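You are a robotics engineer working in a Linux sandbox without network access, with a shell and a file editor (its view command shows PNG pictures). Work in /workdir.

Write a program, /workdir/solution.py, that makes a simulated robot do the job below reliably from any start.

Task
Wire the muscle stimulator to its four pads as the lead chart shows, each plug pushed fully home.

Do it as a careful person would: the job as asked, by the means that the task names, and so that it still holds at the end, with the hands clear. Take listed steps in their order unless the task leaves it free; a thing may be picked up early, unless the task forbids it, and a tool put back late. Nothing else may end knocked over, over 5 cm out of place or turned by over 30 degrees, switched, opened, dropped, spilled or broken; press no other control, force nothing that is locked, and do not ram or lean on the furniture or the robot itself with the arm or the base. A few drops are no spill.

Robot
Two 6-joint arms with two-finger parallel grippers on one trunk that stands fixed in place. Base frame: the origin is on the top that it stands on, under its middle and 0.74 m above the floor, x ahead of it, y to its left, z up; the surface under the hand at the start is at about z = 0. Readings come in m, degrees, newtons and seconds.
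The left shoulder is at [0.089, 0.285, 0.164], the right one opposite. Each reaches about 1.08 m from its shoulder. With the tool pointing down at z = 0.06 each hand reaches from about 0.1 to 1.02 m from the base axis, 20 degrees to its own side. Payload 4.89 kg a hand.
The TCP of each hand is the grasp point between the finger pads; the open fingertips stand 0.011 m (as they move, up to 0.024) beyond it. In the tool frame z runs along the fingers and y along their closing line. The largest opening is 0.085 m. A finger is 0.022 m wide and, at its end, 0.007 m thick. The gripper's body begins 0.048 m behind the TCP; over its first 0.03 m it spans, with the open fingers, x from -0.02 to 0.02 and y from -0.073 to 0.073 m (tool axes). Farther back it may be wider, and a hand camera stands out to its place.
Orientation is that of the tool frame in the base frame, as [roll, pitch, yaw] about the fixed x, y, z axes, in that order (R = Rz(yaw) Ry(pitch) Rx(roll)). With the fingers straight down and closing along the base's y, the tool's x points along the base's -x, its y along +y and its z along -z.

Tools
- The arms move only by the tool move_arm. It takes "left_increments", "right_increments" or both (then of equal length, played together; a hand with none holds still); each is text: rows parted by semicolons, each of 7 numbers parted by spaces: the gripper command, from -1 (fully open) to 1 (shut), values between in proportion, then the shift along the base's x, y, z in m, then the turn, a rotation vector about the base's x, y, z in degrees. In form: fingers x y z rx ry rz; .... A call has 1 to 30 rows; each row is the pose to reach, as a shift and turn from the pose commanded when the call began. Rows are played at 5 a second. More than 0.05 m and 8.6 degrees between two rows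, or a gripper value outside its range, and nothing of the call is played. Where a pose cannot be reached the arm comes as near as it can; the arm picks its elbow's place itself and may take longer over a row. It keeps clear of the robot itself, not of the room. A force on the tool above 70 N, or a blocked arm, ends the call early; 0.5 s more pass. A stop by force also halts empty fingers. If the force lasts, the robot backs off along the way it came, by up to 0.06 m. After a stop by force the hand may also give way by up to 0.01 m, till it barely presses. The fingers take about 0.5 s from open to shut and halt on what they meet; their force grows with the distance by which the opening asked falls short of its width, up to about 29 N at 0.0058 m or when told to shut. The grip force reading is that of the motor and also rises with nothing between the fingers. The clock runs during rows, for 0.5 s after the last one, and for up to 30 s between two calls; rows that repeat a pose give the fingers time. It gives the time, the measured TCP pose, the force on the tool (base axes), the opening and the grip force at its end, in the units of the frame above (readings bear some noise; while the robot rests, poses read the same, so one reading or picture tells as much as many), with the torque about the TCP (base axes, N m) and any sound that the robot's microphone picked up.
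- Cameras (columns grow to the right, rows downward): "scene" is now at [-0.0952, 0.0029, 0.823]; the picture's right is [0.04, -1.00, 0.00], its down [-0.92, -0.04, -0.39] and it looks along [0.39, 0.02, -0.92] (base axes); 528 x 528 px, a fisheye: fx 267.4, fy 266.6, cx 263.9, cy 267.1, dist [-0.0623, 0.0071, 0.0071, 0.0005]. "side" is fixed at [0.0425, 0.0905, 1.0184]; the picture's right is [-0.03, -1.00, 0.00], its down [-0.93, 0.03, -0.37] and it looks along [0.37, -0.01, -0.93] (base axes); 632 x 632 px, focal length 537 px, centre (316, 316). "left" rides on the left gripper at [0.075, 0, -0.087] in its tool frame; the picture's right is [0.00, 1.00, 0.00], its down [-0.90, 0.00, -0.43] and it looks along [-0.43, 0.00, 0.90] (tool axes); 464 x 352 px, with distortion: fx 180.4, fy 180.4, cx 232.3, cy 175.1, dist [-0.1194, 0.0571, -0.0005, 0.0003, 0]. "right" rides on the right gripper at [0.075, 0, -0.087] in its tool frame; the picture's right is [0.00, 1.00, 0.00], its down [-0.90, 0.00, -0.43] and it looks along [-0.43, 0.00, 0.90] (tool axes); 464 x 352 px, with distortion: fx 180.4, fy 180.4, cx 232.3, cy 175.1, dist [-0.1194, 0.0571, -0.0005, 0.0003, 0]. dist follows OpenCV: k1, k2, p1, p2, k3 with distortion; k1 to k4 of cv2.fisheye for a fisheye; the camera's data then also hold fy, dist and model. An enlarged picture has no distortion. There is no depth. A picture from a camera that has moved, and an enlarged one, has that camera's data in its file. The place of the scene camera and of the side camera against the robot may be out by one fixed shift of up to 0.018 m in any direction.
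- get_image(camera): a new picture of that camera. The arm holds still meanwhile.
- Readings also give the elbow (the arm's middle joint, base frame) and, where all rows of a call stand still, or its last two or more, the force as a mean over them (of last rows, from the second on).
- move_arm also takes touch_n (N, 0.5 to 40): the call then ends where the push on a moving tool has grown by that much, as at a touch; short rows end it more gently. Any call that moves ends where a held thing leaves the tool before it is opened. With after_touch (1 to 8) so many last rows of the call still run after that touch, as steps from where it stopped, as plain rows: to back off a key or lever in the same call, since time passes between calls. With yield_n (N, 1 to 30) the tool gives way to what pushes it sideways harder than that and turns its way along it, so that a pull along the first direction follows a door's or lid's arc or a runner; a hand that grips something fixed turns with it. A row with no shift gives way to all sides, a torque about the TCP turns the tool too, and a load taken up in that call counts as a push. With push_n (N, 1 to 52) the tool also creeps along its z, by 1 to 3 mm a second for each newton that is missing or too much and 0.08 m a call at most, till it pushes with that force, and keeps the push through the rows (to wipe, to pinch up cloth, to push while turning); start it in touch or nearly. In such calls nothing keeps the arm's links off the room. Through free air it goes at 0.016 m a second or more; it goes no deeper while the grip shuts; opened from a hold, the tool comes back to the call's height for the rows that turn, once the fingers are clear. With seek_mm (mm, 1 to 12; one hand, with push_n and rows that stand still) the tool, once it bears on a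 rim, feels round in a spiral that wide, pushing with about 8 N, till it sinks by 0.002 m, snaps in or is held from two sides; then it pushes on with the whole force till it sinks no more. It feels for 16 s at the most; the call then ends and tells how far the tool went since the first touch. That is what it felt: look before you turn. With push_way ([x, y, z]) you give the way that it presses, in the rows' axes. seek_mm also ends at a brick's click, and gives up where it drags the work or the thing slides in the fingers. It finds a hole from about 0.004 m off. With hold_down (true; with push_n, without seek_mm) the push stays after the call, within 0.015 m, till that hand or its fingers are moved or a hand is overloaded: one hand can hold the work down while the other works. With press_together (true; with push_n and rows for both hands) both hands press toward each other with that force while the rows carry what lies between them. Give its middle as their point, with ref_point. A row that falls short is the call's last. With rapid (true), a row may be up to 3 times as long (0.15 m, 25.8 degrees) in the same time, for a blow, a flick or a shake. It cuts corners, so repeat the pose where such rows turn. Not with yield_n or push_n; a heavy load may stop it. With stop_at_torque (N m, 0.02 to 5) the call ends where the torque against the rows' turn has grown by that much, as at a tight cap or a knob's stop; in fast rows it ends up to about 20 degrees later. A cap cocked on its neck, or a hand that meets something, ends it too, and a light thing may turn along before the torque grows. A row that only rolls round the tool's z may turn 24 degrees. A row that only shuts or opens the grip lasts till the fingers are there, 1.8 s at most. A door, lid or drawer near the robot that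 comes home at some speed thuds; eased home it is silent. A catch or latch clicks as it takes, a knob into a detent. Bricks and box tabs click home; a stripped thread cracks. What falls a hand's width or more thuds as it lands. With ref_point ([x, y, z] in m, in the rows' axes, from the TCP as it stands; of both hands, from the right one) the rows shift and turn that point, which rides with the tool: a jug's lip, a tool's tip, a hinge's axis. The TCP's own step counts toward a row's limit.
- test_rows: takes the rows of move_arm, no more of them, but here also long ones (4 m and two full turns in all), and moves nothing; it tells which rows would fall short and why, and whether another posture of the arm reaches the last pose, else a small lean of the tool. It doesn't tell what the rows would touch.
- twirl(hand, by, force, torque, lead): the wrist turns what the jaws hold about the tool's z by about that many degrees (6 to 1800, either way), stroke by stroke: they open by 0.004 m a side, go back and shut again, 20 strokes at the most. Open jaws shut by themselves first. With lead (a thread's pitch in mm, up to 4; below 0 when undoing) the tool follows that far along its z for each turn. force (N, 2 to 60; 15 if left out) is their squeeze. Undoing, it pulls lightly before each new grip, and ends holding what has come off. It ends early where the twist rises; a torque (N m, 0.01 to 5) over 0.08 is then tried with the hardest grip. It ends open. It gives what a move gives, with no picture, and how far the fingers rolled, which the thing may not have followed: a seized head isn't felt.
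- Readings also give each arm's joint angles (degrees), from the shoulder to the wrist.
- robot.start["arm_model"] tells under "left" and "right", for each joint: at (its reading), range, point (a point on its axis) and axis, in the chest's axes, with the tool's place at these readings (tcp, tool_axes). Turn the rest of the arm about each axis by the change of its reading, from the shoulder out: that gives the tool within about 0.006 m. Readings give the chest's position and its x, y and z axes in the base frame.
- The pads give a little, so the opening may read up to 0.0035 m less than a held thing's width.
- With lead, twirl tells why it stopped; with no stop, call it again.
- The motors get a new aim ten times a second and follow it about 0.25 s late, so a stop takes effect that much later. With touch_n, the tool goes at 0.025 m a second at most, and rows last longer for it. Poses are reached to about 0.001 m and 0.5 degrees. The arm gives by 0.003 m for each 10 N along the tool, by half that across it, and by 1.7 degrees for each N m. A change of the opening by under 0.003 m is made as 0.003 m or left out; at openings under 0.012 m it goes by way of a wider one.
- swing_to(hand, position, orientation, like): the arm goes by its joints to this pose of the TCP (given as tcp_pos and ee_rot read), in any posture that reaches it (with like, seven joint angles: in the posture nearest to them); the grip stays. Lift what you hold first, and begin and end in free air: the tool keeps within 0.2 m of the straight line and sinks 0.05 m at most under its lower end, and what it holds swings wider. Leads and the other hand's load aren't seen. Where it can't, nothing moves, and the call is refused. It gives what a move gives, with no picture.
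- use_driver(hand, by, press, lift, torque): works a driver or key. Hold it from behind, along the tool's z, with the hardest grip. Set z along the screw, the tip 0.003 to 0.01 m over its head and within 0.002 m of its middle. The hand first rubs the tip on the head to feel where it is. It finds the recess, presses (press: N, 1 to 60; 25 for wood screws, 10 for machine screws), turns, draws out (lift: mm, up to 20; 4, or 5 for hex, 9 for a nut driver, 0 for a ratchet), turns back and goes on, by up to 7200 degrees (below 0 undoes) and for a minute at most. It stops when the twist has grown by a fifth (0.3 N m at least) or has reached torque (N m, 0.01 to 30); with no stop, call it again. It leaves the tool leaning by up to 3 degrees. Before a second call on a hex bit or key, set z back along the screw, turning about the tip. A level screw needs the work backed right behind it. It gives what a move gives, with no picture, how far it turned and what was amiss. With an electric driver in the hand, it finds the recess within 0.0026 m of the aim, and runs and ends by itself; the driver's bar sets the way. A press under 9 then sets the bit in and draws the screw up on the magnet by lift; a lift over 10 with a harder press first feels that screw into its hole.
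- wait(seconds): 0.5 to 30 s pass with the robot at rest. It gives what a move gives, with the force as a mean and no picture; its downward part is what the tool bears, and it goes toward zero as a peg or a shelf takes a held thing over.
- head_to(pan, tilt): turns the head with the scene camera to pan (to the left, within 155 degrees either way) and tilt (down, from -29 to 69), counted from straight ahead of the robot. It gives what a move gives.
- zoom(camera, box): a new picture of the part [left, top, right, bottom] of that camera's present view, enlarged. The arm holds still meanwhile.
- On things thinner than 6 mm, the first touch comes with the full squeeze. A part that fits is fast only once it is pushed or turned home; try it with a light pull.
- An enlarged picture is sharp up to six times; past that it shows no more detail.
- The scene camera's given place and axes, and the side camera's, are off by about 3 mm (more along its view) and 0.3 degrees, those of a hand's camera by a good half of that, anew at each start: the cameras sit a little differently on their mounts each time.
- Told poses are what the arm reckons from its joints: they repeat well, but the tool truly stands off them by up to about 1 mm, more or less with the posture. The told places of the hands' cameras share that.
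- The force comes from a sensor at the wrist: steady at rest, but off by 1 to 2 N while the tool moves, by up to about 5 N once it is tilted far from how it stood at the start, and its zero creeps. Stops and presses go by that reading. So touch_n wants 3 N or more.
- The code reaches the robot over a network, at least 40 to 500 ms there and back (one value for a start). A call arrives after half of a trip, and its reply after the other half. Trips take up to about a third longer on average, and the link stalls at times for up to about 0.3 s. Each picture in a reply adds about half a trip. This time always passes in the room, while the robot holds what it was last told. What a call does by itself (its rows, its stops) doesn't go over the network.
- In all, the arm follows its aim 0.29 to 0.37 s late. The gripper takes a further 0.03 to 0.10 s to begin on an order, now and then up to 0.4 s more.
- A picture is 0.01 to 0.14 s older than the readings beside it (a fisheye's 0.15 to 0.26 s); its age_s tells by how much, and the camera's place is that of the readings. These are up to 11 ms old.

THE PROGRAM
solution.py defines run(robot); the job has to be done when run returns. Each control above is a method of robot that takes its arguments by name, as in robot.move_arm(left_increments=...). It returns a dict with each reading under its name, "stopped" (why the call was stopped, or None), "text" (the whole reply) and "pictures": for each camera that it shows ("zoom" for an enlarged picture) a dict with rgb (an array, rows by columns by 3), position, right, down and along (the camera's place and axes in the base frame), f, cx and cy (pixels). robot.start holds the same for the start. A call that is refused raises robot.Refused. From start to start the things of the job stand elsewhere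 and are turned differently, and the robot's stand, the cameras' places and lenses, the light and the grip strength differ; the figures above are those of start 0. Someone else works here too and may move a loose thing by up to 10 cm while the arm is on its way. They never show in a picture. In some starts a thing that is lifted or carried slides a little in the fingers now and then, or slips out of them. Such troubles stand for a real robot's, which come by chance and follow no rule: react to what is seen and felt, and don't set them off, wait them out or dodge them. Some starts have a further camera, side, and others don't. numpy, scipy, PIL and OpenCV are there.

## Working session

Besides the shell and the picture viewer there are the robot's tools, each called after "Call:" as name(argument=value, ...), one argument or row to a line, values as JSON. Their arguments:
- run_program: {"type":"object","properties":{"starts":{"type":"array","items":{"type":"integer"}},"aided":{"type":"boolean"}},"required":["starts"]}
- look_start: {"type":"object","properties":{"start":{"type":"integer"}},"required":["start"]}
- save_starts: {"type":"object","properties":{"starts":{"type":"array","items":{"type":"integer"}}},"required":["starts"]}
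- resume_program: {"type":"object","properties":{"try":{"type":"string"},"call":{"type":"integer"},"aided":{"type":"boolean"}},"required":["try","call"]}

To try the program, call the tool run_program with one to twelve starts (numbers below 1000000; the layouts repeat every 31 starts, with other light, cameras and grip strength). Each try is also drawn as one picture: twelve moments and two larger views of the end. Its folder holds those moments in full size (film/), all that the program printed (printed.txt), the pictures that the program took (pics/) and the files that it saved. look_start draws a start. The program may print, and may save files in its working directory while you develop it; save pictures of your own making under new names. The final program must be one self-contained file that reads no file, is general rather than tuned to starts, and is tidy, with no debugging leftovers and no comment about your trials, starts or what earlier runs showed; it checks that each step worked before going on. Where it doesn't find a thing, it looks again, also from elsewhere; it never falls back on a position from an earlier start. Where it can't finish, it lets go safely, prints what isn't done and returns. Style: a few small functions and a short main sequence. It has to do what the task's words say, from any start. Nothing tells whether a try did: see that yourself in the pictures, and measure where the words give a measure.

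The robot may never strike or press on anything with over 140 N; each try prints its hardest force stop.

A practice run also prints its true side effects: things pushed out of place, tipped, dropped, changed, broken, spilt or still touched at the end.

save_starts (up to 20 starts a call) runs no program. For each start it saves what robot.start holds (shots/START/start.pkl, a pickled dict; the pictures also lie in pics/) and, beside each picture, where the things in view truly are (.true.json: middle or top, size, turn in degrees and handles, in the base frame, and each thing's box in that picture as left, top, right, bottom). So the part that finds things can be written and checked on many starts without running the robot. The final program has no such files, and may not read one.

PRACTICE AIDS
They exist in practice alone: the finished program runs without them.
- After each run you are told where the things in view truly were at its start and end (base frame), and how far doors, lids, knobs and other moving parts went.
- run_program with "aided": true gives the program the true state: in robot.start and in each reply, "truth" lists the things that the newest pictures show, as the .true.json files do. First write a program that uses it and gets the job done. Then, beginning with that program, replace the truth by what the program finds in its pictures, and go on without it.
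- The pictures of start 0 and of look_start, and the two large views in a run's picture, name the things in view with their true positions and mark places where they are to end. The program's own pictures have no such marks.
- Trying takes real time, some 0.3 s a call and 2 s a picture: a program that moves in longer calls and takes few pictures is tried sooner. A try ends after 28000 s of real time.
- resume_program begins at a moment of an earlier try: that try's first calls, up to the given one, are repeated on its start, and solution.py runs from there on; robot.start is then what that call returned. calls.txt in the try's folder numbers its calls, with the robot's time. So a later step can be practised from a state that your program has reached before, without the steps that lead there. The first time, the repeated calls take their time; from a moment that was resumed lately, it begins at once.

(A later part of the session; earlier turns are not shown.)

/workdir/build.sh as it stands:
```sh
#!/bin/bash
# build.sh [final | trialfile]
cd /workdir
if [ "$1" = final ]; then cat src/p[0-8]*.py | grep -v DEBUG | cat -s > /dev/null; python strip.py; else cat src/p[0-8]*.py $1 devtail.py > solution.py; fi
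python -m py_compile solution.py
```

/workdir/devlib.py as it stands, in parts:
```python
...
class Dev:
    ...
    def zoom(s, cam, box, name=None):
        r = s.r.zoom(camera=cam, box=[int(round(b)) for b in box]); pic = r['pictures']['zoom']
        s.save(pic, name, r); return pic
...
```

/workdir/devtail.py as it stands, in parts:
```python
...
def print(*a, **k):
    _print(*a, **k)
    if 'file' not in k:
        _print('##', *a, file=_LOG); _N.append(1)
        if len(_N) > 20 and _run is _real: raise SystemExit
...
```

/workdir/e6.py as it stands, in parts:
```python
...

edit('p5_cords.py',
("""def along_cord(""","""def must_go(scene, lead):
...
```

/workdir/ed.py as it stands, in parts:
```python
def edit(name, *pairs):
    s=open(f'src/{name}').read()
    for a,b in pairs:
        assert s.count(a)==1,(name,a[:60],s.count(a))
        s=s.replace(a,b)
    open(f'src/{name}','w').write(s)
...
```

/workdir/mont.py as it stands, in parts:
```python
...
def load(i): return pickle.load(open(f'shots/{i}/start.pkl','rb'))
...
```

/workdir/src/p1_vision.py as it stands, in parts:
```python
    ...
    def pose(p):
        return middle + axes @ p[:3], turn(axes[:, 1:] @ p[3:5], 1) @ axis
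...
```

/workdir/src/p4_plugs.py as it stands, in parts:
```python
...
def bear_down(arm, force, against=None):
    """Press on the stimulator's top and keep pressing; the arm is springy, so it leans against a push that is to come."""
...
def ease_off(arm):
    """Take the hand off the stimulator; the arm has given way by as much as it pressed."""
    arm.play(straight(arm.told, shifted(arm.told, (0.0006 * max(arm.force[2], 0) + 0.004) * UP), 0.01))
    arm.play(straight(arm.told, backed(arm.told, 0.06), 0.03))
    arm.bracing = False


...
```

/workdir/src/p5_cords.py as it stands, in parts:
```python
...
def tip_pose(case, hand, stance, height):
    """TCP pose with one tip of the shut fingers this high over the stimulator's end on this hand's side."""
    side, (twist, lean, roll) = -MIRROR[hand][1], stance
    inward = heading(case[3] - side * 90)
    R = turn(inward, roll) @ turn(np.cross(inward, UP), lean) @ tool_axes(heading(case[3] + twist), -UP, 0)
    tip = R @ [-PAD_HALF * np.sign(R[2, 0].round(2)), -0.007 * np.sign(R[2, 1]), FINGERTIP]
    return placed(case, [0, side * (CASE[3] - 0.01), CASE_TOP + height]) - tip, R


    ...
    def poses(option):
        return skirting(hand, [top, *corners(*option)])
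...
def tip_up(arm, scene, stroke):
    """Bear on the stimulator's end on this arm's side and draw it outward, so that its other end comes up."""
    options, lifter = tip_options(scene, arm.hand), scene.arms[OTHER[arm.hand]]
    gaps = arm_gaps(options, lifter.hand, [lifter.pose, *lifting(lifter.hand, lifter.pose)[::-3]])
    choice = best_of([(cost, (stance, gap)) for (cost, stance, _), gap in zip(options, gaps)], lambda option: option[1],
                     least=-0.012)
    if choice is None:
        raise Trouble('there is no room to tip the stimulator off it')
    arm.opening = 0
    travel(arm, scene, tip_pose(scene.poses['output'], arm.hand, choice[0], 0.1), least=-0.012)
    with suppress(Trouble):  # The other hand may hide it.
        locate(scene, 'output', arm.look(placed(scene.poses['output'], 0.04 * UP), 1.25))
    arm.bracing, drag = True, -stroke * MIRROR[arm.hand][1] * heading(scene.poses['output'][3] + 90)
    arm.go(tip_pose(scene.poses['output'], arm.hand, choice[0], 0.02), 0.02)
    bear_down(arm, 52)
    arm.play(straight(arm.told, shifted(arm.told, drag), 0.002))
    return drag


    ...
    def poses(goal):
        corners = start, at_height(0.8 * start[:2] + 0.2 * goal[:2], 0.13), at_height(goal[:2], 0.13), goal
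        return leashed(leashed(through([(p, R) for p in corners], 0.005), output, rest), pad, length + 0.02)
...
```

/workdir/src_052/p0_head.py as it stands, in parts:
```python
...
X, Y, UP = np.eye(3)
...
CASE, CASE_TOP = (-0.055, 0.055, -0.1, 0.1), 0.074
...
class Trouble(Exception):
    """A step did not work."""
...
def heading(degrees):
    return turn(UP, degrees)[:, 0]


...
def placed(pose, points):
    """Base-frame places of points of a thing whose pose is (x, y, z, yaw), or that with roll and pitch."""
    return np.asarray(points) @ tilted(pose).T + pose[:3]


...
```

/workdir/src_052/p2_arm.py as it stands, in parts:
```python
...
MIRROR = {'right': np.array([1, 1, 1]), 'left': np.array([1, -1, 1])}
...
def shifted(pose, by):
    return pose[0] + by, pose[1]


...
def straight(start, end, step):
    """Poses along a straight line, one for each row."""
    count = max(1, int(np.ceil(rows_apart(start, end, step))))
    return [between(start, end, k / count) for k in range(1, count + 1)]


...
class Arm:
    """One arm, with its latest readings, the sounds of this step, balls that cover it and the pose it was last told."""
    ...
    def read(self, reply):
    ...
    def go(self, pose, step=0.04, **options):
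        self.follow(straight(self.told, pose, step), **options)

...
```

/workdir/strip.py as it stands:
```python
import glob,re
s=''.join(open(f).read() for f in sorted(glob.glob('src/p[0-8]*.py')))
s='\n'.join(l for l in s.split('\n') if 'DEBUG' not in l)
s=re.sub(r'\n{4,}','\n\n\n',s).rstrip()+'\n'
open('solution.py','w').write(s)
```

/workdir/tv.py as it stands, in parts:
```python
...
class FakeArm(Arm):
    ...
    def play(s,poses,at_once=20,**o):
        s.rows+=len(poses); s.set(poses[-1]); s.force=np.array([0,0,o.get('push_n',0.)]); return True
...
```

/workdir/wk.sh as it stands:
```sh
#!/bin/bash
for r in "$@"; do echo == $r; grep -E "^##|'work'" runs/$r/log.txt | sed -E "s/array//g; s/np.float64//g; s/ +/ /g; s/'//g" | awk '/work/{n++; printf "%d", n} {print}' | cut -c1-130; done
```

View /workdir/v/m.png

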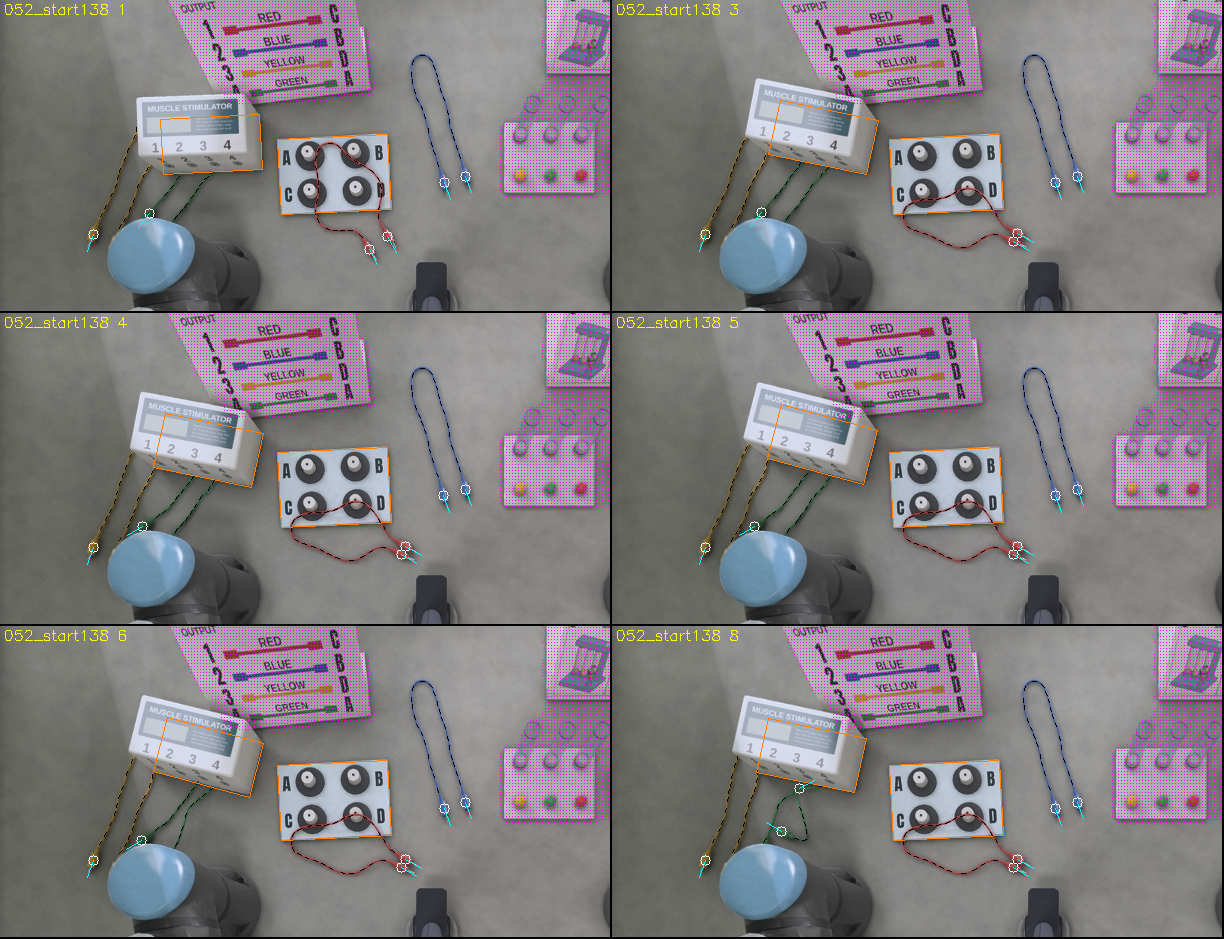

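```bash
cd /workdir; cat > q.py <<'EOF'
import pickle,glob,re,numpy as np
np.set_printoptions(precision=4,suppress=True)
for r in sorted(glob.glob('runs/04[2-7]*')+glob.glob('runs/052*')):
    try: L=open(r+'/log.txt').read().split('\n')
    except: continue
    for i,l in enumerate(L):
        m=re.search(r' z(\d+) .*look<tip_up',l)
        if m:
            z=pickle.load(open(f'{r}/z{m.group(1)}.pkl','rb'))
            t=[x for x in (z['truth'] or []) if 'stimul' in str(x.get('name'))]
            f=[x for x in L[i+1:i+3] if 'flat' in x]
            print(r[5:], re.sub(r' +',' ',f[0][-62:]) if f else '', t and {k:v for k,v in t[0].items() if k not in('name','box','size')})
EOF
python q.py; cat t15.py | head -30; cat pre.py; sed -n 66,72p runs/052_start138/calls.txt | cut -c1-250
```

```text
042_start13 array([ 0.3626, 0.4608, 0.0021, 2.6906, 0.045 , -0.0588])) {'centre': [0.361, 0.46, 0.037], 'yaw': -87.0, 'tilt': 0, 'foot_top_z': [0.0, 0.074]}
042_start15 array([ 0.3602, 0.4062, -0.0012, 3.7035, -0.1099, -0.0148])) {'centre': [0.362, 0.405, 0.037], 'yaw': -86.0, 'tilt': 0, 'foot_top_z': [0.0, 0.074]}
042_start16 array([ 0.3541, 0.3898, -0.0018, 2.4163, 0.1413, 0.1584])) {'centre': [0.353, 0.389, 0.037], 'yaw': -88.0, 'tilt': 0, 'foot_top_z': [0.0, 0.074]}
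042_start18 array([ 0.4049, 0.4097, 0.004 , 6.3937, 0.137 , -0.0889])) {'centre': [0.404, 0.408, 0.037], 'yaw': -83.0, 'tilt': 0, 'foot_top_z': [0.0, 0.074]}
042_start45 array([ 0.3323, 0.4379, 0.0021, 2.1582, -0.2466, 0.0004])) {'centre': [0.332, 0.441, 0.038], 'yaw': -88.0, 'tilt': 0, 'foot_top_z': [0.001, 0.076]}
042_start45 array([ 0.3322, 0.4369, 0.0008, 2.4715, -0.2082, 0.0159])) {'centre': [0.332, 0.439, 0.037], 'yaw': -88.0, 'tilt': 0, 'foot_top_z': [0.0, 0.074]}
045_start13 array([ 0.3623, 0.4606, 0.0018, 2.7218, 0.0504, -0.0458])) {'centre': [0.361, 0.46, 0.037], 'yaw': -87.0, 'tilt': 0, 'foot_top_z': [0.0, 0.074]}
045_start44 1.0), array([0.3628, 0.4606, 0.0017, 2.7069, 0.116 , 0.0112])) {'centre': [0.361, 0.46, 0.037], 'yaw': -87.0, 'tilt': 0, 'foot_top_z': [0.0, 0.074]}
045_start50 array([ 0.3442, 0.3522, 0.005 , -6.8548, 0.0687, 0.0084])) {'centre': [0.343, 0.352, 0.037], 'yaw': -97.0, 'tilt': 0, 'foot_top_z': [0.0, 0.074]}
046_start32 1.0), array([0.3649, 0.4184, 0.0042, 9.7884, 0.1501, 0.1891])) {'centre': [0.368, 0.42, 0.037], 'yaw': -80.0, 'tilt': 0, 'foot_top_z': [0.0, 0.074]}
046_start35 array([ 0.3656, 0.4177, -0.002 , 10.2989, -0.0009, -0.0076])) {'centre': [0.366, 0.417, 0.037], 'yaw': -80.0, 'tilt': 0, 'foot_top_z': [0.0, 0.074]}
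046_start40 1.0), array([0.3532, 0.2192, 0.0006, 5.0853, 0.2543, 0.0458])) {'centre': [0.353, 0.219, 0.037], 'yaw': -85.0, 'tilt': 0, 'foot_top_z': [0.0, 0.074]}
046_start41 array([ 0.371 , 0.1922, 0.0013, -5.8031, 0.4169, -0.0227])) {'centre': [0.371, 0.191, 0.038], 'yaw': -96.0, 'tilt': 0, 'foot_top_z': [0.0, 0.076]}
046_start76 array([ 0.3488, 0.4385, 0.0007, -7.2964, -0.198 , -0.0059])) {'centre': [0.346, 0.439, 0.038], 'yaw': -97.0, 'tilt': 0, 'foot_top_z': [0.001, 0.076]}
046_start76 array([ 0.3489, 0.4361, 0.0009, -7.4203, -0.2251, -0.0209])) {'centre': [0.346, 0.437, 0.037], 'yaw': -97.0, 'tilt': 0, 'foot_top_z': [0.0, 0.074]}
047_start107 [ 0.3452, 0.4375, 0.0046, -10.6019, -0.0009, 0.0757])) {'centre': [0.346, 0.44, 0.038], 'yaw': -101.0, 'tilt': 0, 'foot_top_z': [0.001, 0.076]}
047_start107 [ 0.3432, 0.4349, 0.0028, -10.5029, -0.1495, 0.1424])) {'centre': [0.346, 0.438, 0.037], 'yaw': -101.0, 'tilt': 0, 'foot_top_z': [0.0, 0.074]}
052_start138 [ 0.3485, 0.437 , 0.0061, -11.2388, 0.028 , -0.0452])) {'centre': [0.346, 0.44, 0.038], 'yaw': -101.0, 'tilt': 0, 'foot_top_z': [0.001, 0.076]}
052_start138 [ 0.3603, 0.4389, 0.006 , -14.556 , -0.3408, 0.1275])) {'centre': [0.359, 0.442, 0.038], 'yaw': -104.0, 'tilt': 1, 'foot_top_z': [0.0, 0.077]}
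052_start138 [ 0.3617, 0.4443, 0.0057, -14.1033, -0.3637, 0.1077])) {'centre': [0.36, 0.448, 0.038], 'yaw': -104.0, 'tilt': 1, 'foot_top_z': [0.0, 0.077]}
052_start138 [ 0.3593, 0.4518, 0.0054, -13.6815, -0.0794, 0.1397])) {'centre': [0.36, 0.454, 0.038], 'yaw': -104.0, 'tilt': 1, 'foot_top_z': [0.0, 0.076]}
052_start138 [ 0.3622, 0.4611, 0.0062, -12.2645, -0.1454, 0.1149])) {'centre': [0.362, 0.464, 0.038], 'yaw': -102.0, 'tilt': 1, 'foot_top_z': [0.0, 0.076]}
052_start47 array([ 0.3325, 0.3899, 0.0022, -6.5337, 0.0602, -0.0348])) {'centre': [0.333, 0.39, 0.037], 'yaw': -97.0, 'tilt': 0, 'foot_top_z': [0.0, 0.074]}
052_start81 array([ 0.3486, 0.3508, -0.0006, -6.7555, 0.1696, -0.0283])) {'centre': [0.348, 0.351, 0.037], 'yaw': -97.0, 'tilt': 0, 'foot_top_z': [0.0, 0.074]}

def read_wiring(head):
    head.chart = look_at_chart(head)
    leads = [Lead('red',0,'C',2),Lead('blue',1,'B',1),Lead('yellow',2,'D',3),Lead('green',3,'A',0)]
    for l in leads:
        l.seated = set(PRESET.get(l.colour, ('pad', 'output'))); l.snapped = set(l.seated); l.moved = bool(l.seated); l.gaps = {e: 0 for e in l.seated}
    return leads
PRESET = {'blue': ['pad']}

def read_wiring(head):
    head.chart = look_at_chart(head)
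    leads = [Lead('red',0,'C',2),Lead('blue',1,'B',1),Lead('yellow',2,'D',3),Lead('green',3,'A',0)]
    for l in leads:
        l.seated = set(PRESET.get(l.colour, ('pad', 'output'))); l.snapped = set(l.seated); l.moved = bool(l.seated); l.gaps = {e: 0 for e in l.seated}
    return leads
66 133.9 s move_arm
67 139.4 s move_arm
68 141.5 s move_arm
69 141.5 s zoom
70 143.1 s move_arm
71 145.4 s move_arm
72 148.1 s move_arm
```

```bash
cd /workdir; cat > t18.py <<'EOF'

def trial(robot):
    arms = {hand: Arm(robot, hand) for hand in MIRROR}
    arm = arms['right']; arm.opening = 0
    def truth():
        out = robot.r.zoom(camera='scene', box=[100, 130, 260, 290])
        return next(t for t in out['truth'] if 'stimul' in t['name'])
    for stance, extra, inward in (((0, 50, 0), 0, 0.003), ((0, 50, 0), 0.006, 0.003), ((0, 50, 0), 0.009, 0.003)):
        t = truth()
        case = np.array([*t['centre'][:2], 0, t['yaw'] + 90])
        way = -heading(case[3] + 90)
        arm.go(shifted(tip_pose(case, 'right', stance, 0.05), -inward * way), 0.02)
        arm.go(shifted(tip_pose(case, 'right', stance, 0.02), -inward * way), 0.02)
        local = arm.told[1].T @ (placed(case, [0, -0.09 + inward, CASE_TOP + 0.02]) - arm.told[0])
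        bear_down(arm, 52)
        def note(s):
            t = truth()
            tip = arm.pose[0] + arm.pose[1] @ local
            print(s, 'tip from edge', round(0.1 - (tip - case[:3]) @ way, 4), 'z', round(tip[2], 4), 'F', round(arm.force @ way, 1), arm.force[2], t['centre'], t['yaw'], t['tilt'], t['foot_top_z'], arm.stopped and arm.stopped[:60])
        note('down')
        if extra:
            arm.play(straight(arm.told, shifted(arm.told, -extra * UP), 0.002)); note('extra')
        done = 0
        for stroke in (0.01, 0.014, 0.018, 0.021, 0.024, 0.027, 0.03, 0.033):
            arm.play(straight(arm.told, shifted(arm.told, (stroke - done) * way), 0.002)); done = stroke
            note(stroke)
            if arm.force[2] < 15 or arm.stopped: break
        else:
            arm.play(straight(arm.told, shifted(arm.told, -0.75 * done * way), 0.002))
        ease_off(arm)
        arm.go(shifted(arm.told, 0.03 * UP))
EOF
./build.sh t18.py
```

```text
(no output)
```

Call:
resume_program(
  try="052_start138",
  call=68,
  aided=true,
)

```text
start 138: the program ran to its end; ended at 198 s after 66 calls; force stops 1, the hardest at 70 N; side effects: stim green lead is still touched; picture: runs/053_start138/film.png
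truly, at the start (base frame, m): red lead middle [0.239, 0.173, 0.013]; red plug middle [0.121, 0.124, 0.006], turned -58.0 degrees; red plug middle [0.146, 0.085, 0.006], turned -58.0 degrees; blue lead middle [0.401, -0.006, 0.002]; blue plug middle [0.253, -0.025, 0.006], turned -74.0 degrees; blue plug middle [0.266, -0.069, 0.006], turned -74.0 degrees; yellow lead middle [0.278, 0.602, 0.002]; yellow plug middle [0.151, 0.68, 0.006], turned -113.0 degrees; yellow plug middle [0.133, 0.637, 0.006], turned -113.0 degrees; green lead middle [0.289, 0.464, 0.002]; green plug middle [0.185, 0.571, 0.006], turned -127.0 degrees; green plug middle [0.158, 0.535, 0.006], turned -127.0 degrees; muscle stimulator middle [0.332, 0.441, 0.038], turned -88.0 degrees; lead chart middle [0.487, 0.278, 0.089], turned -83.0 degrees; clear tube middle [0.345, -0.175, 0.064], turned 180.0 degrees; leaflet middle [0.881, 0.02, 0.133], turned 90.0 degrees
truly, at the end (base frame, m): red lead middle [0.181, 0.178, 0.012]; red plug middle [0.152, 0.05, 0.008], turned 151.0 degrees; red plug middle [0.137, 0.058, 0.006], turned 154.0 degrees; blue lead middle [0.401, -0.006, 0.002]; blue plug middle [0.253, -0.025, 0.006], turned -74.0 degrees; blue plug middle [0.266, -0.069, 0.006], turned -74.0 degrees; yellow lead middle [0.278, 0.602, 0.002]; yellow plug middle [0.151, 0.68, 0.006], turned -113.0 degrees; yellow plug middle [0.133, 0.637, 0.006], turned -113.0 degrees; green lead middle [0.287, 0.463, 0.003]; green plug middle [0.194, 0.579, 0.007], turned -142.0 degrees; green plug middle [0.157, 0.535, 0.006], turned -129.0 degrees; muscle stimulator middle [0.346, 0.441, 0.038], turned -101.0 degrees; pad board middle [0.272, 0.195, 0.014], turned -87.0 degrees; lead chart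 middle [0.487, 0.278, 0.089], turned -83.0 degrees
down tip from edge 0.0121 z 0.0733 F 2.3 46.5 [0.346, 0.44, 0.039] -101.0 1 [0.0, 0.077] None
0.01 tip from edge 0.0112 z 0.0734 F -19.4 49.9 [0.346, 0.439, 0.04] -101.0 2 [0.0, 0.08] None
0.014 tip from edge 0.007 z 0.0734 F -18.9 50.3 [0.345, 0.437, 0.045] -101.0 5 [-0.001, 0.091] None
0.018 tip from edge 0.0016 z 0.0728 F -16.3 50.1 [0.345, 0.433, 0.051] -101.0 9 [-0.001, 0.104] None
0.021 tip from edge -0.0007 z 0.0723 F -16.4 48.9 [0.344, 0.432, 0.054] -101.0 11 [-0.001, 0.109] None
0.024 tip from edge -0.0044 z 0.0716 F -15.0 46.7 [0.344, 0.431, 0.055] -101.0 12 [-0.001, 0.112] None
0.027 tip from edge -0.0072 z 0.0711 F -13.2 46.8 [0.344, 0.429, 0.058] -101.0 14 [-0.001, 0.118] None
0.03 tip from edge -0.0114 z 0.0701 F -10.4 45.6 [0.343, 0.426, 0.062] -101.0 16 [-0.002, 0.126] None
0.033 tip from edge -0.0147 z 0.0693 F -8.8 43.8 [0.343, 0.424, 0.065] -101.0 18 [-0.002, 0.131] None
down tip from edge 0.0121 z 0.0732 F 7.7 47.7 [0.346, 0.439, 0.039] -101.0 1 [0.0, 0.077] None
extra tip from edge 0.0129 z 0.0733 F 11.9 64.2 [0.346, 0.44, 0.039] -101.0 1 [0.0, 0.077] None
0.01 tip from edge 0.0143 z 0.0747 F 0.1 5.8 [0.346, 0.441, 0.038] -101.0 0 [0.001, 0.075] stopped in row 2 (right hand): the force on the tool passed 
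down tip from edge 0.0104 z 0.0732 F 15.8 49.6 [0.346, 0.44, 0.039] -101.0 1 [0.0, 0.077] None
extra tip from edge 0.0099 z 0.0729 F 17.8 68.0 [0.346, 0.441, 0.039] -101.0 1 [0.0, 0.077] None
0.01 tip from edge 0.0091 z 0.0725 F -11.3 63.7 [0.346, 0.44, 0.039] -101.0 1 [0.0, 0.079] None
0.014 tip from edge 0.0072 z 0.0721 F -19.2 63.4 [0.346, 0.439, 0.041] -101.0 3 [0.0, 0.083] None
0.018 tip from edge 0.001 z 0.0718 F -13.3 63.9 [0.345, 0.436, 0.049] -101.0 7 [-0.001, 0.099] None
0.021 tip from edge -0.0026 z 0.0708 F -9.7 63.7 [0.345, 0.433, 0.053] -101.0 10 [-0.001, 0.108] None
0.024 tip from edge -0.007 z 0.07 F -5.6 62.1 [0.344, 0.43, 0.058] -101.0 14 [-0.001, 0.118] None
0.027 tip from edge -0.0111 z 0.069 F -2.2 60.7 [0.343, 0.426, 0.063] -101.0 17 [-0.002, 0.127] None
0.03 tip from edge -0.0128 z 0.0683 F -5.5 58.4 [0.343, 0.425, 0.065] -101.0 18 [-0.002, 0.131] None
0.033 tip from edge -0.0156 z 0.0671 F -7.2 56.3 [0.343, 0.422, 0.068] -101.0 20 [-0.002, 0.137] None
```

```bash
cd /workdir; cat > q.py <<'EOF'
from ed import *
edit('p5_cords.py',('side * (CASE[3] - 0.01), CASE_TOP + height]','side * (CASE[3] - 0.008 - lean / 8000), CASE_TOP + height]'),
('''    arm.bracing, drag = True, -stroke * MIRROR[arm.hand][1] * heading(scene.poses['output'][3] + 90)
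    arm.go(tip_pose(scene.poses['output'], arm.hand, choice[0], 0.02), 0.02)
    bear_down(arm, 52)
    arm.play(straight(arm.told, shifted(arm.told, drag), 0.002))
    return drag
''','''    arm.bracing, inward = True, MIRROR[arm.hand][1] * heading(scene.poses['output'][3] + 90)
    for inset in (0, 0.005, 0.01):
        arm.go(shifted(tip_pose(scene.poses['output'], arm.hand, choice[0], 0.02), inset * inward), 0.02)
        bear_down(arm, 52)
        arm.play(straight(arm.told, shifted(arm.told, -stroke * inward), 0.002))
        if arm.force[2] > 25:
            return -stroke * inward
        arm.go(shifted(arm.told, 0.05 * UP), 0.02)
    raise Trouble('the finger slips off the stimulator')
'''))
EOF
python q.py; ./build.sh; rm -rf src_054; cp -r src src_054; ./wk.sh 052_start175 052_start68 | cut -c1-110
```

```text
== 052_start175
1 (work, red, [pad, output], slide_back, ([0.288, 0.446, 0. , 6. ]), ((0.03),))
2 (work, red, [pad, output], slide_back, ([ 0.306, 0.448, 0. , -3. ]), ((0.024999999999999998),))
3 (work, red, [pad, output], move_lead, ([ 0.129 , 0.1375, 0. , 170. ]), )
4 (work, red, [pad, output], plug_in, ([ 0.147, 0.007, 0. , 180. ]), (pad, right, 42))
## red lead: something lies in the way of the fingers
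5 (work, red, [pad, output], plug_in, ([ 0.147, 0.007, 0. , 180. ]), (pad, left, 48))
## red lead: something lies in the way of the fingers
6 (work, blue, [pad, output], plug_in, ([ 0.1395, -0.0215, 0. , 190. ]), (pad, right, 42))
## blue lead: something lies in the way of the fingers
7 (work, blue, [pad, output], plug_in, ([ 0.15 , -0.0635, 0. , 190. ]), (pad, left, 42))
8 (work, blue, [output], plug_in, ([ 0.141 , -0.0215, 0. , 200. ]), (output, left, -5))
9 (work, green, [pad, output], move_lead, ([ 0.516, 0.682, 0. , 160. ]), )
10 (work, green, [pad, output], plug_in, ([ 0.3225, -0.089 , 0. , 180. ]), (pad, left, 42))
11 (work, green, [output], plug_in, ([ 0.3795, 0.007 , 0. , 280. ]), (output, right, -5))
## green lead: a cord lies across its plug
12 (work, green, [output], move_lead, ([ 0.3735, 0.0475, 0. , 100. ]), )
13 (work, green, [output], plug_in, ([ 0.3825, -0.0335, 0. , 310. ]), (output, right, -12))
14 (work, yellow, [pad, output], move_lead, ([ 0.273, 0.733, 0. , 30. ]), )
15 (work, yellow, [pad, output], plug_in, ([ 0.3465, -0.0425, 0. , 170. ]), (pad, left, 48))
16 (work, yellow, [output], move_lead, ([ 0.264 , -0.0875, 0. , 230. ]), )
17 (work, yellow, [output], plug_in, ([ 0.4785, -0.035 , 0. , 240. ]), (output, left, -12))
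18 (work, red, [pad, output], plug_in, ([ 0.168 , 0.0235, 0. , 180. ]), (pad, right, 48))
19 (work, red, [output], move_lead, ([ 0.2145, 0.103 , 0.008 , 20. ]), )
20 (work, red, [output], plug_in, ([ 0.135 , -0.0245, 0. , 210. ]), (output, left, 7))
== 052_start68
1 (work, green, [pad, output], slide_back, ([ 0.292, 0.49 , 0. , -3. ]), ((0.045),))
2 (work, green, [pad, output], move_lead, ([ 0.4335, 0.6415, 0. , 90. ]), )
3 (work, red, [pad, output], plug_in, ([ 0.1065, 0.127 , 0. , 150. ]), (pad, left, 48))
4 (work, red, [output], plug_in, ([ 0.0735, 0.0955, 0. , 210. ]), (output, left, 16))
## red lead: the left arm did not get there: None
5 (work, red, [output], plug_in, ([ 0.2565, 0.58 , 0. , 10. ]), (output, left, -5))
6 (work, green, [pad, output], move_lead, ([ 0.567 , 0.6805, 0. , 30. ]), )
7 (work, green, [pad, output], plug_in, ([ 0.33 , 0.0385, 0. , 190. ]), (pad, left, 36))
8 (work, green, [output], move_lead, ([ 0.366 , 0.0265, 0. , 250. ]), )
9 (work, green, [output], plug_in, ([ 0.4875, 0.076 , 0. , 300. ]), (output, left, -12))
10 (work, blue, [pad, output], plug_in, ([ 0.168 , 0.0085, 0. , 180. ]), (pad, left, 48))
11 (work, blue, [output], plug_in, ([ 0.1725, -0.0515, 0. , 230. ]), (output, left, 16))
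12 (work, yellow, [pad, output], move_lead, ([ 0.549 , 0.8335, 0. , 20. ]), )
13 (work, yellow, [pad, output], move_lead, ([ 0.6045, 0.055 , 0. , 70. ]), )
14 (work, yellow, [pad, output], move_lead, ([ 0.3675, -0.056 , 0. , 20. ]), )
15 (work, yellow, [pad, output], plug_in, ([ 0.285, 0.046, 0. , 150. ]), (pad, left, 48))
16 (work, yellow, [output], move_lead, ([ 0.2475, -0.0065, 0. , 270. ]), )
17 (work, yellow, [output], plug_in, ([ 0.4155, 0.0295, 0. , 300. ]), (output, left, -5))
18 (work, green, [], tug_cord, ([0.2786, 0.3029, 0.028 ]), [])
19 (work, green, [], tug_cord, ([0.3076, 0.2807, 0.028 ]), [])
```

Call:
run_program(
  starts=[27,28,29,30,169,206],
)

```text
start 27: the program ran to its end; ended at 955 s after 431 calls; force stops 0; side effects: none; picture: runs/054_start27/film.png
truly, at the start (base frame, m): red lead middle [0.285, 0.163, 0.002]; red plug middle [0.157, 0.086, 0.006], turned -50.0 degrees; red plug middle [0.187, 0.051, 0.006], turned -50.0 degrees; blue lead middle [0.388, -0.031, 0.002]; blue plug middle [0.241, -0.003, 0.006], turned -92.0 degrees; blue plug middle [0.239, -0.049, 0.006], turned -92.0 degrees; yellow lead middle [0.461, 0.753, 0.002]; yellow plug middle [0.314, 0.779, 0.006], turned -91.0 degrees; yellow plug middle [0.313, 0.733, 0.006], turned -91.0 degrees; green lead middle [0.311, 0.585, 0.002]; green plug middle [0.173, 0.529, 0.006], turned -59.0 degrees; green plug middle [0.196, 0.489, 0.006], turned -59.0 degrees; clear tube middle [0.345, -0.175, 0.064], turned 180.0 degrees; pad board middle [0.367, 0.217, 0.016], turned -90.0 degrees; clear tube middle [0.345, -0.235, 0.064], turned 180.0 degrees; yellow ball middle [0.265, -0.175, 0.017], turned 180.0 degrees
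truly, at the end (base frame, m): red lead middle [0.287, 0.364, 0.026]; red plug middle [0.31, 0.52, 0.036], turned -82.0 degrees; red plug middle [0.324, 0.257, 0.04], turned 146.0 degrees; blue lead middle [0.286, 0.291, 0.031]; blue plug middle [0.406, 0.175, 0.04], turned -174.0 degrees; blue plug middle [0.317, 0.476, 0.036], turned -81.0 degrees; yellow lead middle [0.297, 0.297, 0.039]; yellow plug middle [0.333, 0.167, 0.04], turned 112.0 degrees; yellow plug middle [0.323, 0.433, 0.036], turned -82.0 degrees; green lead middle [0.292, 0.275, 0.026]; green plug middle [0.33, 0.389, 0.036], turned -82.0 degrees; green plug middle [0.398, 0.264, 0.04], turned 113.0 degrees

start 28: the program ran to its end; ended at 898 s after 417 calls; force stops 0; side effects: none; picture: runs/054_start28/film.png
truly, at the start (base frame, m): red lead middle [0.256, 0.066, 0.002]; red plug middle [0.105, 0.087, 0.006], turned -77.0 degrees; red plug middle [0.116, 0.042, 0.006], turned -77.0 degrees; blue lead middle [0.336, -0.064, 0.002]; blue plug middle [0.204, -0.01, 0.006], turned -117.0 degrees; blue plug middle [0.184, -0.052, 0.006], turned -117.0 degrees; yellow lead middle [0.386, 0.734, 0.002]; yellow plug middle [0.237, 0.751, 0.006], turned -88.0 degrees; yellow plug middle [0.239, 0.705, 0.006], turned -88.0 degrees; green lead middle [0.386, 0.604, 0.002]; green plug middle [0.24, 0.633, 0.006], turned -92.0 degrees; green plug middle [0.238, 0.587, 0.006], turned -92.0 degrees; lead chart middle [0.548, 0.302, 0.089], turned -63.0 degrees; pad board middle [0.304, 0.202, 0.014], turned -93.0 degrees; clear tube middle [0.345, -0.175, 0.064], turned 180.0 degrees; clear tube middle [0.345, -0.235, 0.064], turned 180.0 degrees
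truly, at the end (base frame, m): red lead middle [0.323, 0.388, 0.069]; red plug middle [0.27, 0.249, 0.04], turned -70.0 degrees; red plug middle [0.268, 0.51, 0.036], turned 92.0 degrees; blue lead middle [0.3, 0.327, 0.071]; blue plug middle [0.27, 0.466, 0.036], turned 91.0 degrees; blue plug middle [0.34, 0.155, 0.04], turned 120.0 degrees; yellow lead middle [0.386, 0.734, 0.002]; yellow plug middle [0.237, 0.751, 0.006], turned -88.0 degrees; yellow plug middle [0.239, 0.705, 0.006], turned -88.0 degrees; green lead middle [0.386, 0.604, 0.002]; green plug middle [0.24, 0.633, 0.006], turned -92.0 degrees; green plug middle [0.238, 0.587, 0.006], turned -92.0 degrees
red lead: the left arm did not get there: None
red lead: the left arm did not get there: stopped in row 11 (left hand): the held thing left the tool; the commanded pose is now the measured one
green lead: there is no room to move it
green lead: there is no room to move it
green lead: there is no room to move it
yellow lead: it is not in view
no lead can be worked on
green lead: there is no room to move it
yellow lead: it is not in view
no lead can be worked on
green lead: there is no room to move it
yellow lead: it is not in view
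no lead can be worked on
green lead: there is no room to move it
yellow lead: it is not in view
no lead can be worked on
green lead: there is no room to move it
yellow lead: it is not in view
no lead can be worked on
green lead: there is no room to move it
yellow lead: it is not in view

start 29: the program ran to its end; ended at 872 s after 425 calls; force stops 0; side effects: stim yellow lead is still touched; picture: runs/054_start29/film.png
truly, at the start (base frame, m): red lead middle [0.317, -0.026, 0.002]; red plug middle [0.174, -0.069, 0.006], turned -64.0 degrees; red plug middle [0.194, -0.111, 0.006], turned -64.0 degrees; blue lead middle [0.431, -0.217, 0.002]; blue plug middle [0.283, -0.198, 0.006], turned -88.0 degrees; blue plug middle [0.285, -0.244, 0.006], turned -88.0 degrees; yellow lead middle [0.273, 0.613, 0.002]; yellow plug middle [0.134, 0.558, 0.006], turned -60.0 degrees; yellow plug middle [0.158, 0.518, 0.006], turned -60.0 degrees; green lead middle [0.355, 0.462, 0.002]; green plug middle [0.216, 0.408, 0.006], turned -60.0 degrees; green plug middle [0.239, 0.369, 0.006], turned -60.0 degrees; lead chart middle [0.617, 0.175, 0.089], turned -93.0 degrees; muscle stimulator middle [0.4, 0.31, 0.037], turned -83.0 degrees; clear tube middle [0.345, -0.325, 0.064], turned 180.0 degrees; pad board middle [0.184, 0.182, 0.014], turned -125.0 degrees
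truly, at the end (base frame, m): red lead middle [0.247, 0.248, 0.032]; red plug middle [0.18, 0.241, 0.04], turned -74.0 degrees; red plug middle [0.326, 0.367, 0.036], turned 97.0 degrees; blue lead middle [0.19, 0.245, 0.036]; blue plug middle [0.331, 0.323, 0.036], turned 97.0 degrees; blue plug middle [0.189, 0.125, 0.04], turned -34.0 degrees; yellow lead middle [0.177, 0.289, 0.047]; yellow plug middle [0.128, 0.168, 0.04], turned 42.0 degrees; yellow plug middle [0.337, 0.279, 0.036], turned 99.0 degrees; green lead middle [0.247, 0.121, 0.049]; green plug middle [0.342, 0.235, 0.036], turned -83.0 degrees; green plug middle [0.241, 0.199, 0.04], turned 123.0 degrees

start 30: the program ran to its end; ended at 1223 s after 537 calls; force stops 0; side effects: none; picture: runs/054_start30/film.png
truly, at the start (base frame, m): red lead middle [0.325, 0.079, 0.002]; red plug middle [0.178, 0.054, 0.006], turned -71.0 degrees; red plug middle [0.193, 0.01, 0.006], turned -71.0 degrees; blue lead middle [0.281, -0.092, 0.002]; blue plug middle [0.149, -0.045, 0.006], turned -117.0 degrees; blue plug middle [0.128, -0.086, 0.006], turned -117.0 degrees; yellow lead middle [0.21, 0.758, 0.002]; yellow plug middle [0.077, 0.69, 0.006], turned -54.0 degrees; yellow plug middle [0.104, 0.653, 0.006], turned -54.0 degrees; green lead middle [0.443, 0.551, 0.002]; green plug middle [0.333, 0.651, 0.006], turned -124.0 degrees; green plug middle [0.308, 0.613, 0.006], turned -124.0 degrees; lead chart middle [0.507, 0.211, 0.089], turned -89.0 degrees; clear tube middle [0.295, -0.175, 0.064], turned 180.0 degrees; pad board middle [0.249, 0.211, 0.015], turned -92.0 degrees; clear tube middle [0.295, -0.235, 0.064], turned 180.0 degrees
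truly, at the end (base frame, m): red lead middle [0.235, 0.374, 0.029]; red plug middle [0.199, 0.253, 0.04], turned 119.0 degrees; red plug middle [0.302, 0.517, 0.036], turned 79.0 degrees; blue lead middle [0.263, 0.31, 0.048]; blue plug middle [0.245, 0.146, 0.04], turned 115.0 degrees; blue plug middle [0.295, 0.474, 0.036], turned -100.0 degrees; yellow lead middle [0.202, 0.317, 0.048]; yellow plug middle [0.174, 0.167, 0.04], turned -84.0 degrees; yellow plug middle [0.287, 0.43, 0.036], turned -100.0 degrees; green lead middle [0.256, 0.362, 0.03]; green plug middle [0.27, 0.232, 0.04], turned -47.0 degrees; green plug middle [0.279, 0.387, 0.036], turned 81.0 degrees

start 169: the program ran to its end; ended at 1258 s after 557 calls; force stops 0; side effects: none; picture: runs/054_start169/film.png
truly, at the start (base frame, m): red lead middle [0.239, 0.173, 0.013]; red plug middle [0.121, 0.124, 0.006], turned -58.0 degrees; red plug middle [0.146, 0.085, 0.006], turned -58.0 degrees; blue lead middle [0.401, -0.006, 0.002]; blue plug middle [0.253, -0.025, 0.006], turned -74.0 degrees; blue plug middle [0.266, -0.069, 0.006], turned -74.0 degrees; yellow lead middle [0.278, 0.602, 0.002]; yellow plug middle [0.151, 0.68, 0.006], turned -113.0 degrees; yellow plug middle [0.133, 0.637, 0.006], turned -113.0 degrees; green lead middle [0.289, 0.464, 0.002]; green plug middle [0.185, 0.571, 0.006], turned -127.0 degrees; green plug middle [0.158, 0.535, 0.006], turned -127.0 degrees; clear tube middle [0.345, -0.175, 0.064], turned 180.0 degrees; muscle stimulator middle [0.332, 0.441, 0.038], turned -88.0 degrees; clear tube middle [0.345, -0.235, 0.064], turned 180.0 degrees; pad board middle [0.272, 0.195, 0.014], turned -87.0 degrees
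truly, at the end (base frame, m): red lead middle [0.23, 0.41, 0.041]; red plug middle [0.233, 0.239, 0.04], turned -131.0 degrees; red plug middle [0.318, 0.52, 0.036], turned -109.0 degrees; blue lead middle [0.342, 0.338, 0.07]; blue plug middle [0.311, 0.153, 0.04], turned -98.0 degrees; blue plug middle [0.304, 0.478, 0.036], turned 71.0 degrees; yellow lead middle [0.291, 0.297, 0.068]; yellow plug middle [0.238, 0.149, 0.04], turned -75.0 degrees; yellow plug middle [0.29, 0.437, 0.036], turned -110.0 degrees; green lead middle [0.297, 0.327, 0.037]; green plug middle [0.276, 0.395, 0.036], turned 71.0 degrees; green plug middle [0.307, 0.243, 0.04], turned -65.0 degrees

start 206: the program ran to its end; ended at 1196 s after 543 calls; force stops 0; side effects: none; picture: runs/054_start206/film.png
truly, at the start (base frame, m): red lead middle [0.214, 0.085, 0.006]; red plug middle [0.081, 0.15, 0.006], turned -108.0 degrees; red plug middle [0.067, 0.106, 0.006], turned -108.0 degrees; blue lead middle [0.287, -0.014, 0.002]; blue plug middle [0.138, -0.02, 0.006], turned -79.0 degrees; blue plug middle [0.147, -0.065, 0.006], turned -79.0 degrees; yellow lead middle [0.218, 0.663, 0.002]; yellow plug middle [0.088, 0.613, 0.006], turned -76.0 degrees; yellow plug middle [0.099, 0.568, 0.006], turned -76.0 degrees; green lead middle [0.42, 0.653, 0.002]; green plug middle [0.271, 0.664, 0.006], turned -86.0 degrees; green plug middle [0.275, 0.619, 0.006], turned -86.0 degrees; lead chart middle [0.473, 0.238, 0.089], turned -78.0 degrees; clear tube middle [0.295, -0.175, 0.064], turned 180.0 degrees; pad board middle [0.253, 0.209, 0.014], turned -90.0 degrees
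truly, at the end (base frame, m): red lead middle [0.25, 0.372, 0.045]; red plug middle [0.278, 0.516, 0.036], turned -95.0 degrees; red plug middle [0.216, 0.254, 0.04], turned -146.0 degrees; blue lead middle [0.314, 0.335, 0.069]; blue plug middle [0.29, 0.163, 0.04], turned -69.0 degrees; blue plug middle [0.274, 0.472, 0.036], turned 85.0 degrees; yellow lead middle [0.233, 0.289, 0.054]; yellow plug middle [0.231, 0.438, 0.006], turned -15.0 degrees; yellow plug middle [0.216, 0.164, 0.04], turned 66.0 degrees; green lead middle [0.203, 0.254, 0.046]; green plug middle [0.29, 0.253, 0.04], turned -42.0 degrees; green plug middle [0.266, 0.384, 0.036], turned -94.0 degrees
yellow lead: there is no room to move it
no lead can be worked on
yellow lead: there is no room to move it
no lead can be worked on
yellow lead: there is no room to move it
no lead can be worked on
yellow lead: there is no room to move it
no lead can be worked on
yellow lead: there is no room to move it
no lead can be worked on
yellow lead: there is no room to move it
no lead can be worked on
Not done: the yellow lead into output 3
```

```bash
cd /workdir; ./wk.sh 054_start28 054_start29 054_start206 | cut -c1-110 | uniq | head -75; python sv.py 054_start28:1 054_start28:4 054_start29:1 054_start29:$(( $(grep -c "'work'" runs/054_start29/log.txt) + 1 )) >/dev/null
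```

```text
== 054_start28
1 (work, red, [pad, output], move_lead, ([ 0.141 , 0.0955, 0. , 10. ]), )
2 (work, red, [pad, output], plug_in, ([ 0.1305, 0.0625, 0. , 190. ]), (pad, right, 42))
3 (work, red, [output], plug_in, ([ 0.15 , 0.0865, 0. , 200. ]), (output, left, -5))
## red lead: the left arm did not get there: None
4 (work, red, [output], plug_in, ([ 0.153, 0.094, 0. , 220. ]), (output, left, -5))
## red lead: the left arm did not get there: stopped in row 11 (left hand): the held thing left the tool; the 
5 (work, red, [output], push_again, ([0.2796, 0.509 , 0.036 ]), )
6 (work, red, [output], push_again, ([0.2796, 0.509 , 0.036 ]), )
7 (work, red, [output], push_again, ([0.2796, 0.509 , 0.036 ]), )
## green lead: there is no room to move it
8 (work, blue, [pad, output], move_lead, ([ 0.441, -0.062, 0. , 130. ]), )
## green lead: there is no room to move it
9 (work, blue, [pad, output], plug_in, ([ 0.3825, -0.035 , 0. , 230. ]), (pad, right, 36))
10 (work, blue, [output], plug_in, ([ 0.3885, 0.034 , 0. , 240. ]), (output, left, -20))
## green lead: there is no room to move it
## yellow lead: it is not in view
11## no lead can be worked on
## green lead: there is no room to move it
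## yellow lead: it is not in view
12## no lead can be worked on
## green lead: there is no room to move it
## yellow lead: it is not in view
13## no lead can be worked on
## green lead: there is no room to move it
## yellow lead: it is not in view
14## no lead can be worked on
## green lead: there is no room to move it
## yellow lead: it is not in view
15## no lead can be worked on
## green lead: there is no room to move it
## yellow lead: it is not in view
== 054_start29
1 (work, green, [pad, output], move_lead, ([ 0.4515, 0.5005, 0. , 90. ]), )
2 (work, red, [pad, output], move_lead, ([ 0.414, -0.002, 0. , 60. ]), )
3 (work, red, [pad, output], plug_in, ([ 0.4185, 0.07 , 0. , 80. ]), (pad, left, 48))
4 (work, red, [output], plug_in, ([ 0.456, 0.01 , 0. , 330. ]), (output, right, 7))
5 (work, green, [pad, output], plug_in, ([ 0.369 , 0.0745, 0. , 70. ]), (pad, left, 55))
6 (work, green, [output], plug_in, ([ 0.384 , 0.0145, 0. , 20. ]), (output, left, 7))
7 (work, blue, [pad, output], move_lead, ([ 0.5355, -0.2 , 0. , 140. ]), )
8 (work, blue, [pad, output], plug_in, ([ 0.273, -0.131, 0. , 190. ]), (pad, right, 48))
9 (work, blue, [output], plug_in, ([ 0.291, -0.071, 0. , 270. ]), (output, right, 7))
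10 (work, yellow, [pad, output], move_lead, ([ 0.3585, 0.6325, 0. , 40. ]), )
11 (work, yellow, [pad, output], plug_in, ([ 0.231 , -0.0275, 0. , 170. ]), (pad, right, 48))
12 (work, yellow, [output], plug_in, ([ 0.282, -0.119, 0. , 280. ]), (output, right, 7))
== 054_start206
1 (work, red, [pad, output], slide_back, ([0.286, 0.444, 0. , 9. ]), ((0.03),))
2 (work, red, [pad, output], slide_back, ([ 0.304, 0.446, 0. , -3. ]), ((0.024999999999999998),))
3 (work, red, [pad, output], move_lead, ([ 0.117, 0.139, 0. , 160. ]), )
4 (work, red, [pad, output], plug_in, ([ 0.201 , 0.1165, 0.008 , 160. ]), (pad, right, 42))
5 (work, red, [output], plug_in, ([ 0.147, 0.01 , 0. , 210. ]), (output, left, 16))
6 (work, green, [pad, output], move_lead, ([ 0.525, 0.646, 0. , 60. ]), )
7 (work, green, [pad, output], plug_in, ([ 0.1575, 0.07 , 0. , 140. ]), (pad, left, 42))
8 (work, green, [output], plug_in, ([ 0.1605, 0.0145, 0. , 220. ]), (output, left, -5))
9 (work, blue, [pad, output], plug_in, ([ 0.141, -0.02 , 0. , 190. ]), (pad, left, 42))
10 (work, blue, [output], move_lead, ([ 0.1605, -0.0785, 0. , 220. ]), )
11 (work, blue, [output], plug_in, ([ 0.207 , 0.0085, 0. , 220. ]), (output, left, -20))
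12 (work, yellow, [pad, output], move_lead, ([ 0.27 , 0.7285, 0. , 30. ]), )
13 (work, yellow, [pad, output], move_lead, ([ 0.5355, -0.101 , 0. , 170. ]), )
14 (work, yellow, [pad, output], plug_in, ([ 0.228, -0.02 , 0. , 200. ]), (pad, right, 36))
15 (work, yellow, [output], plug_in, ([ 0.276, -0.002, 0. , 260. ]), (output, left, -12))
## yellow lead: there is no room to move it
16## no lead can be worked on
## yellow lead: there is no room to move it
17## no lead can be worked on
## yellow lead: there is no room to move it
18## no lead can be worked on
## yellow lead: there is no room to move it
19## no lead can be worked on
## yellow lead: there is no room to move it
20## no lead can be worked on
## yellow lead: there is no room to move it
21## no lead can be worked on
## Not done: the yellow lead into output 3
```

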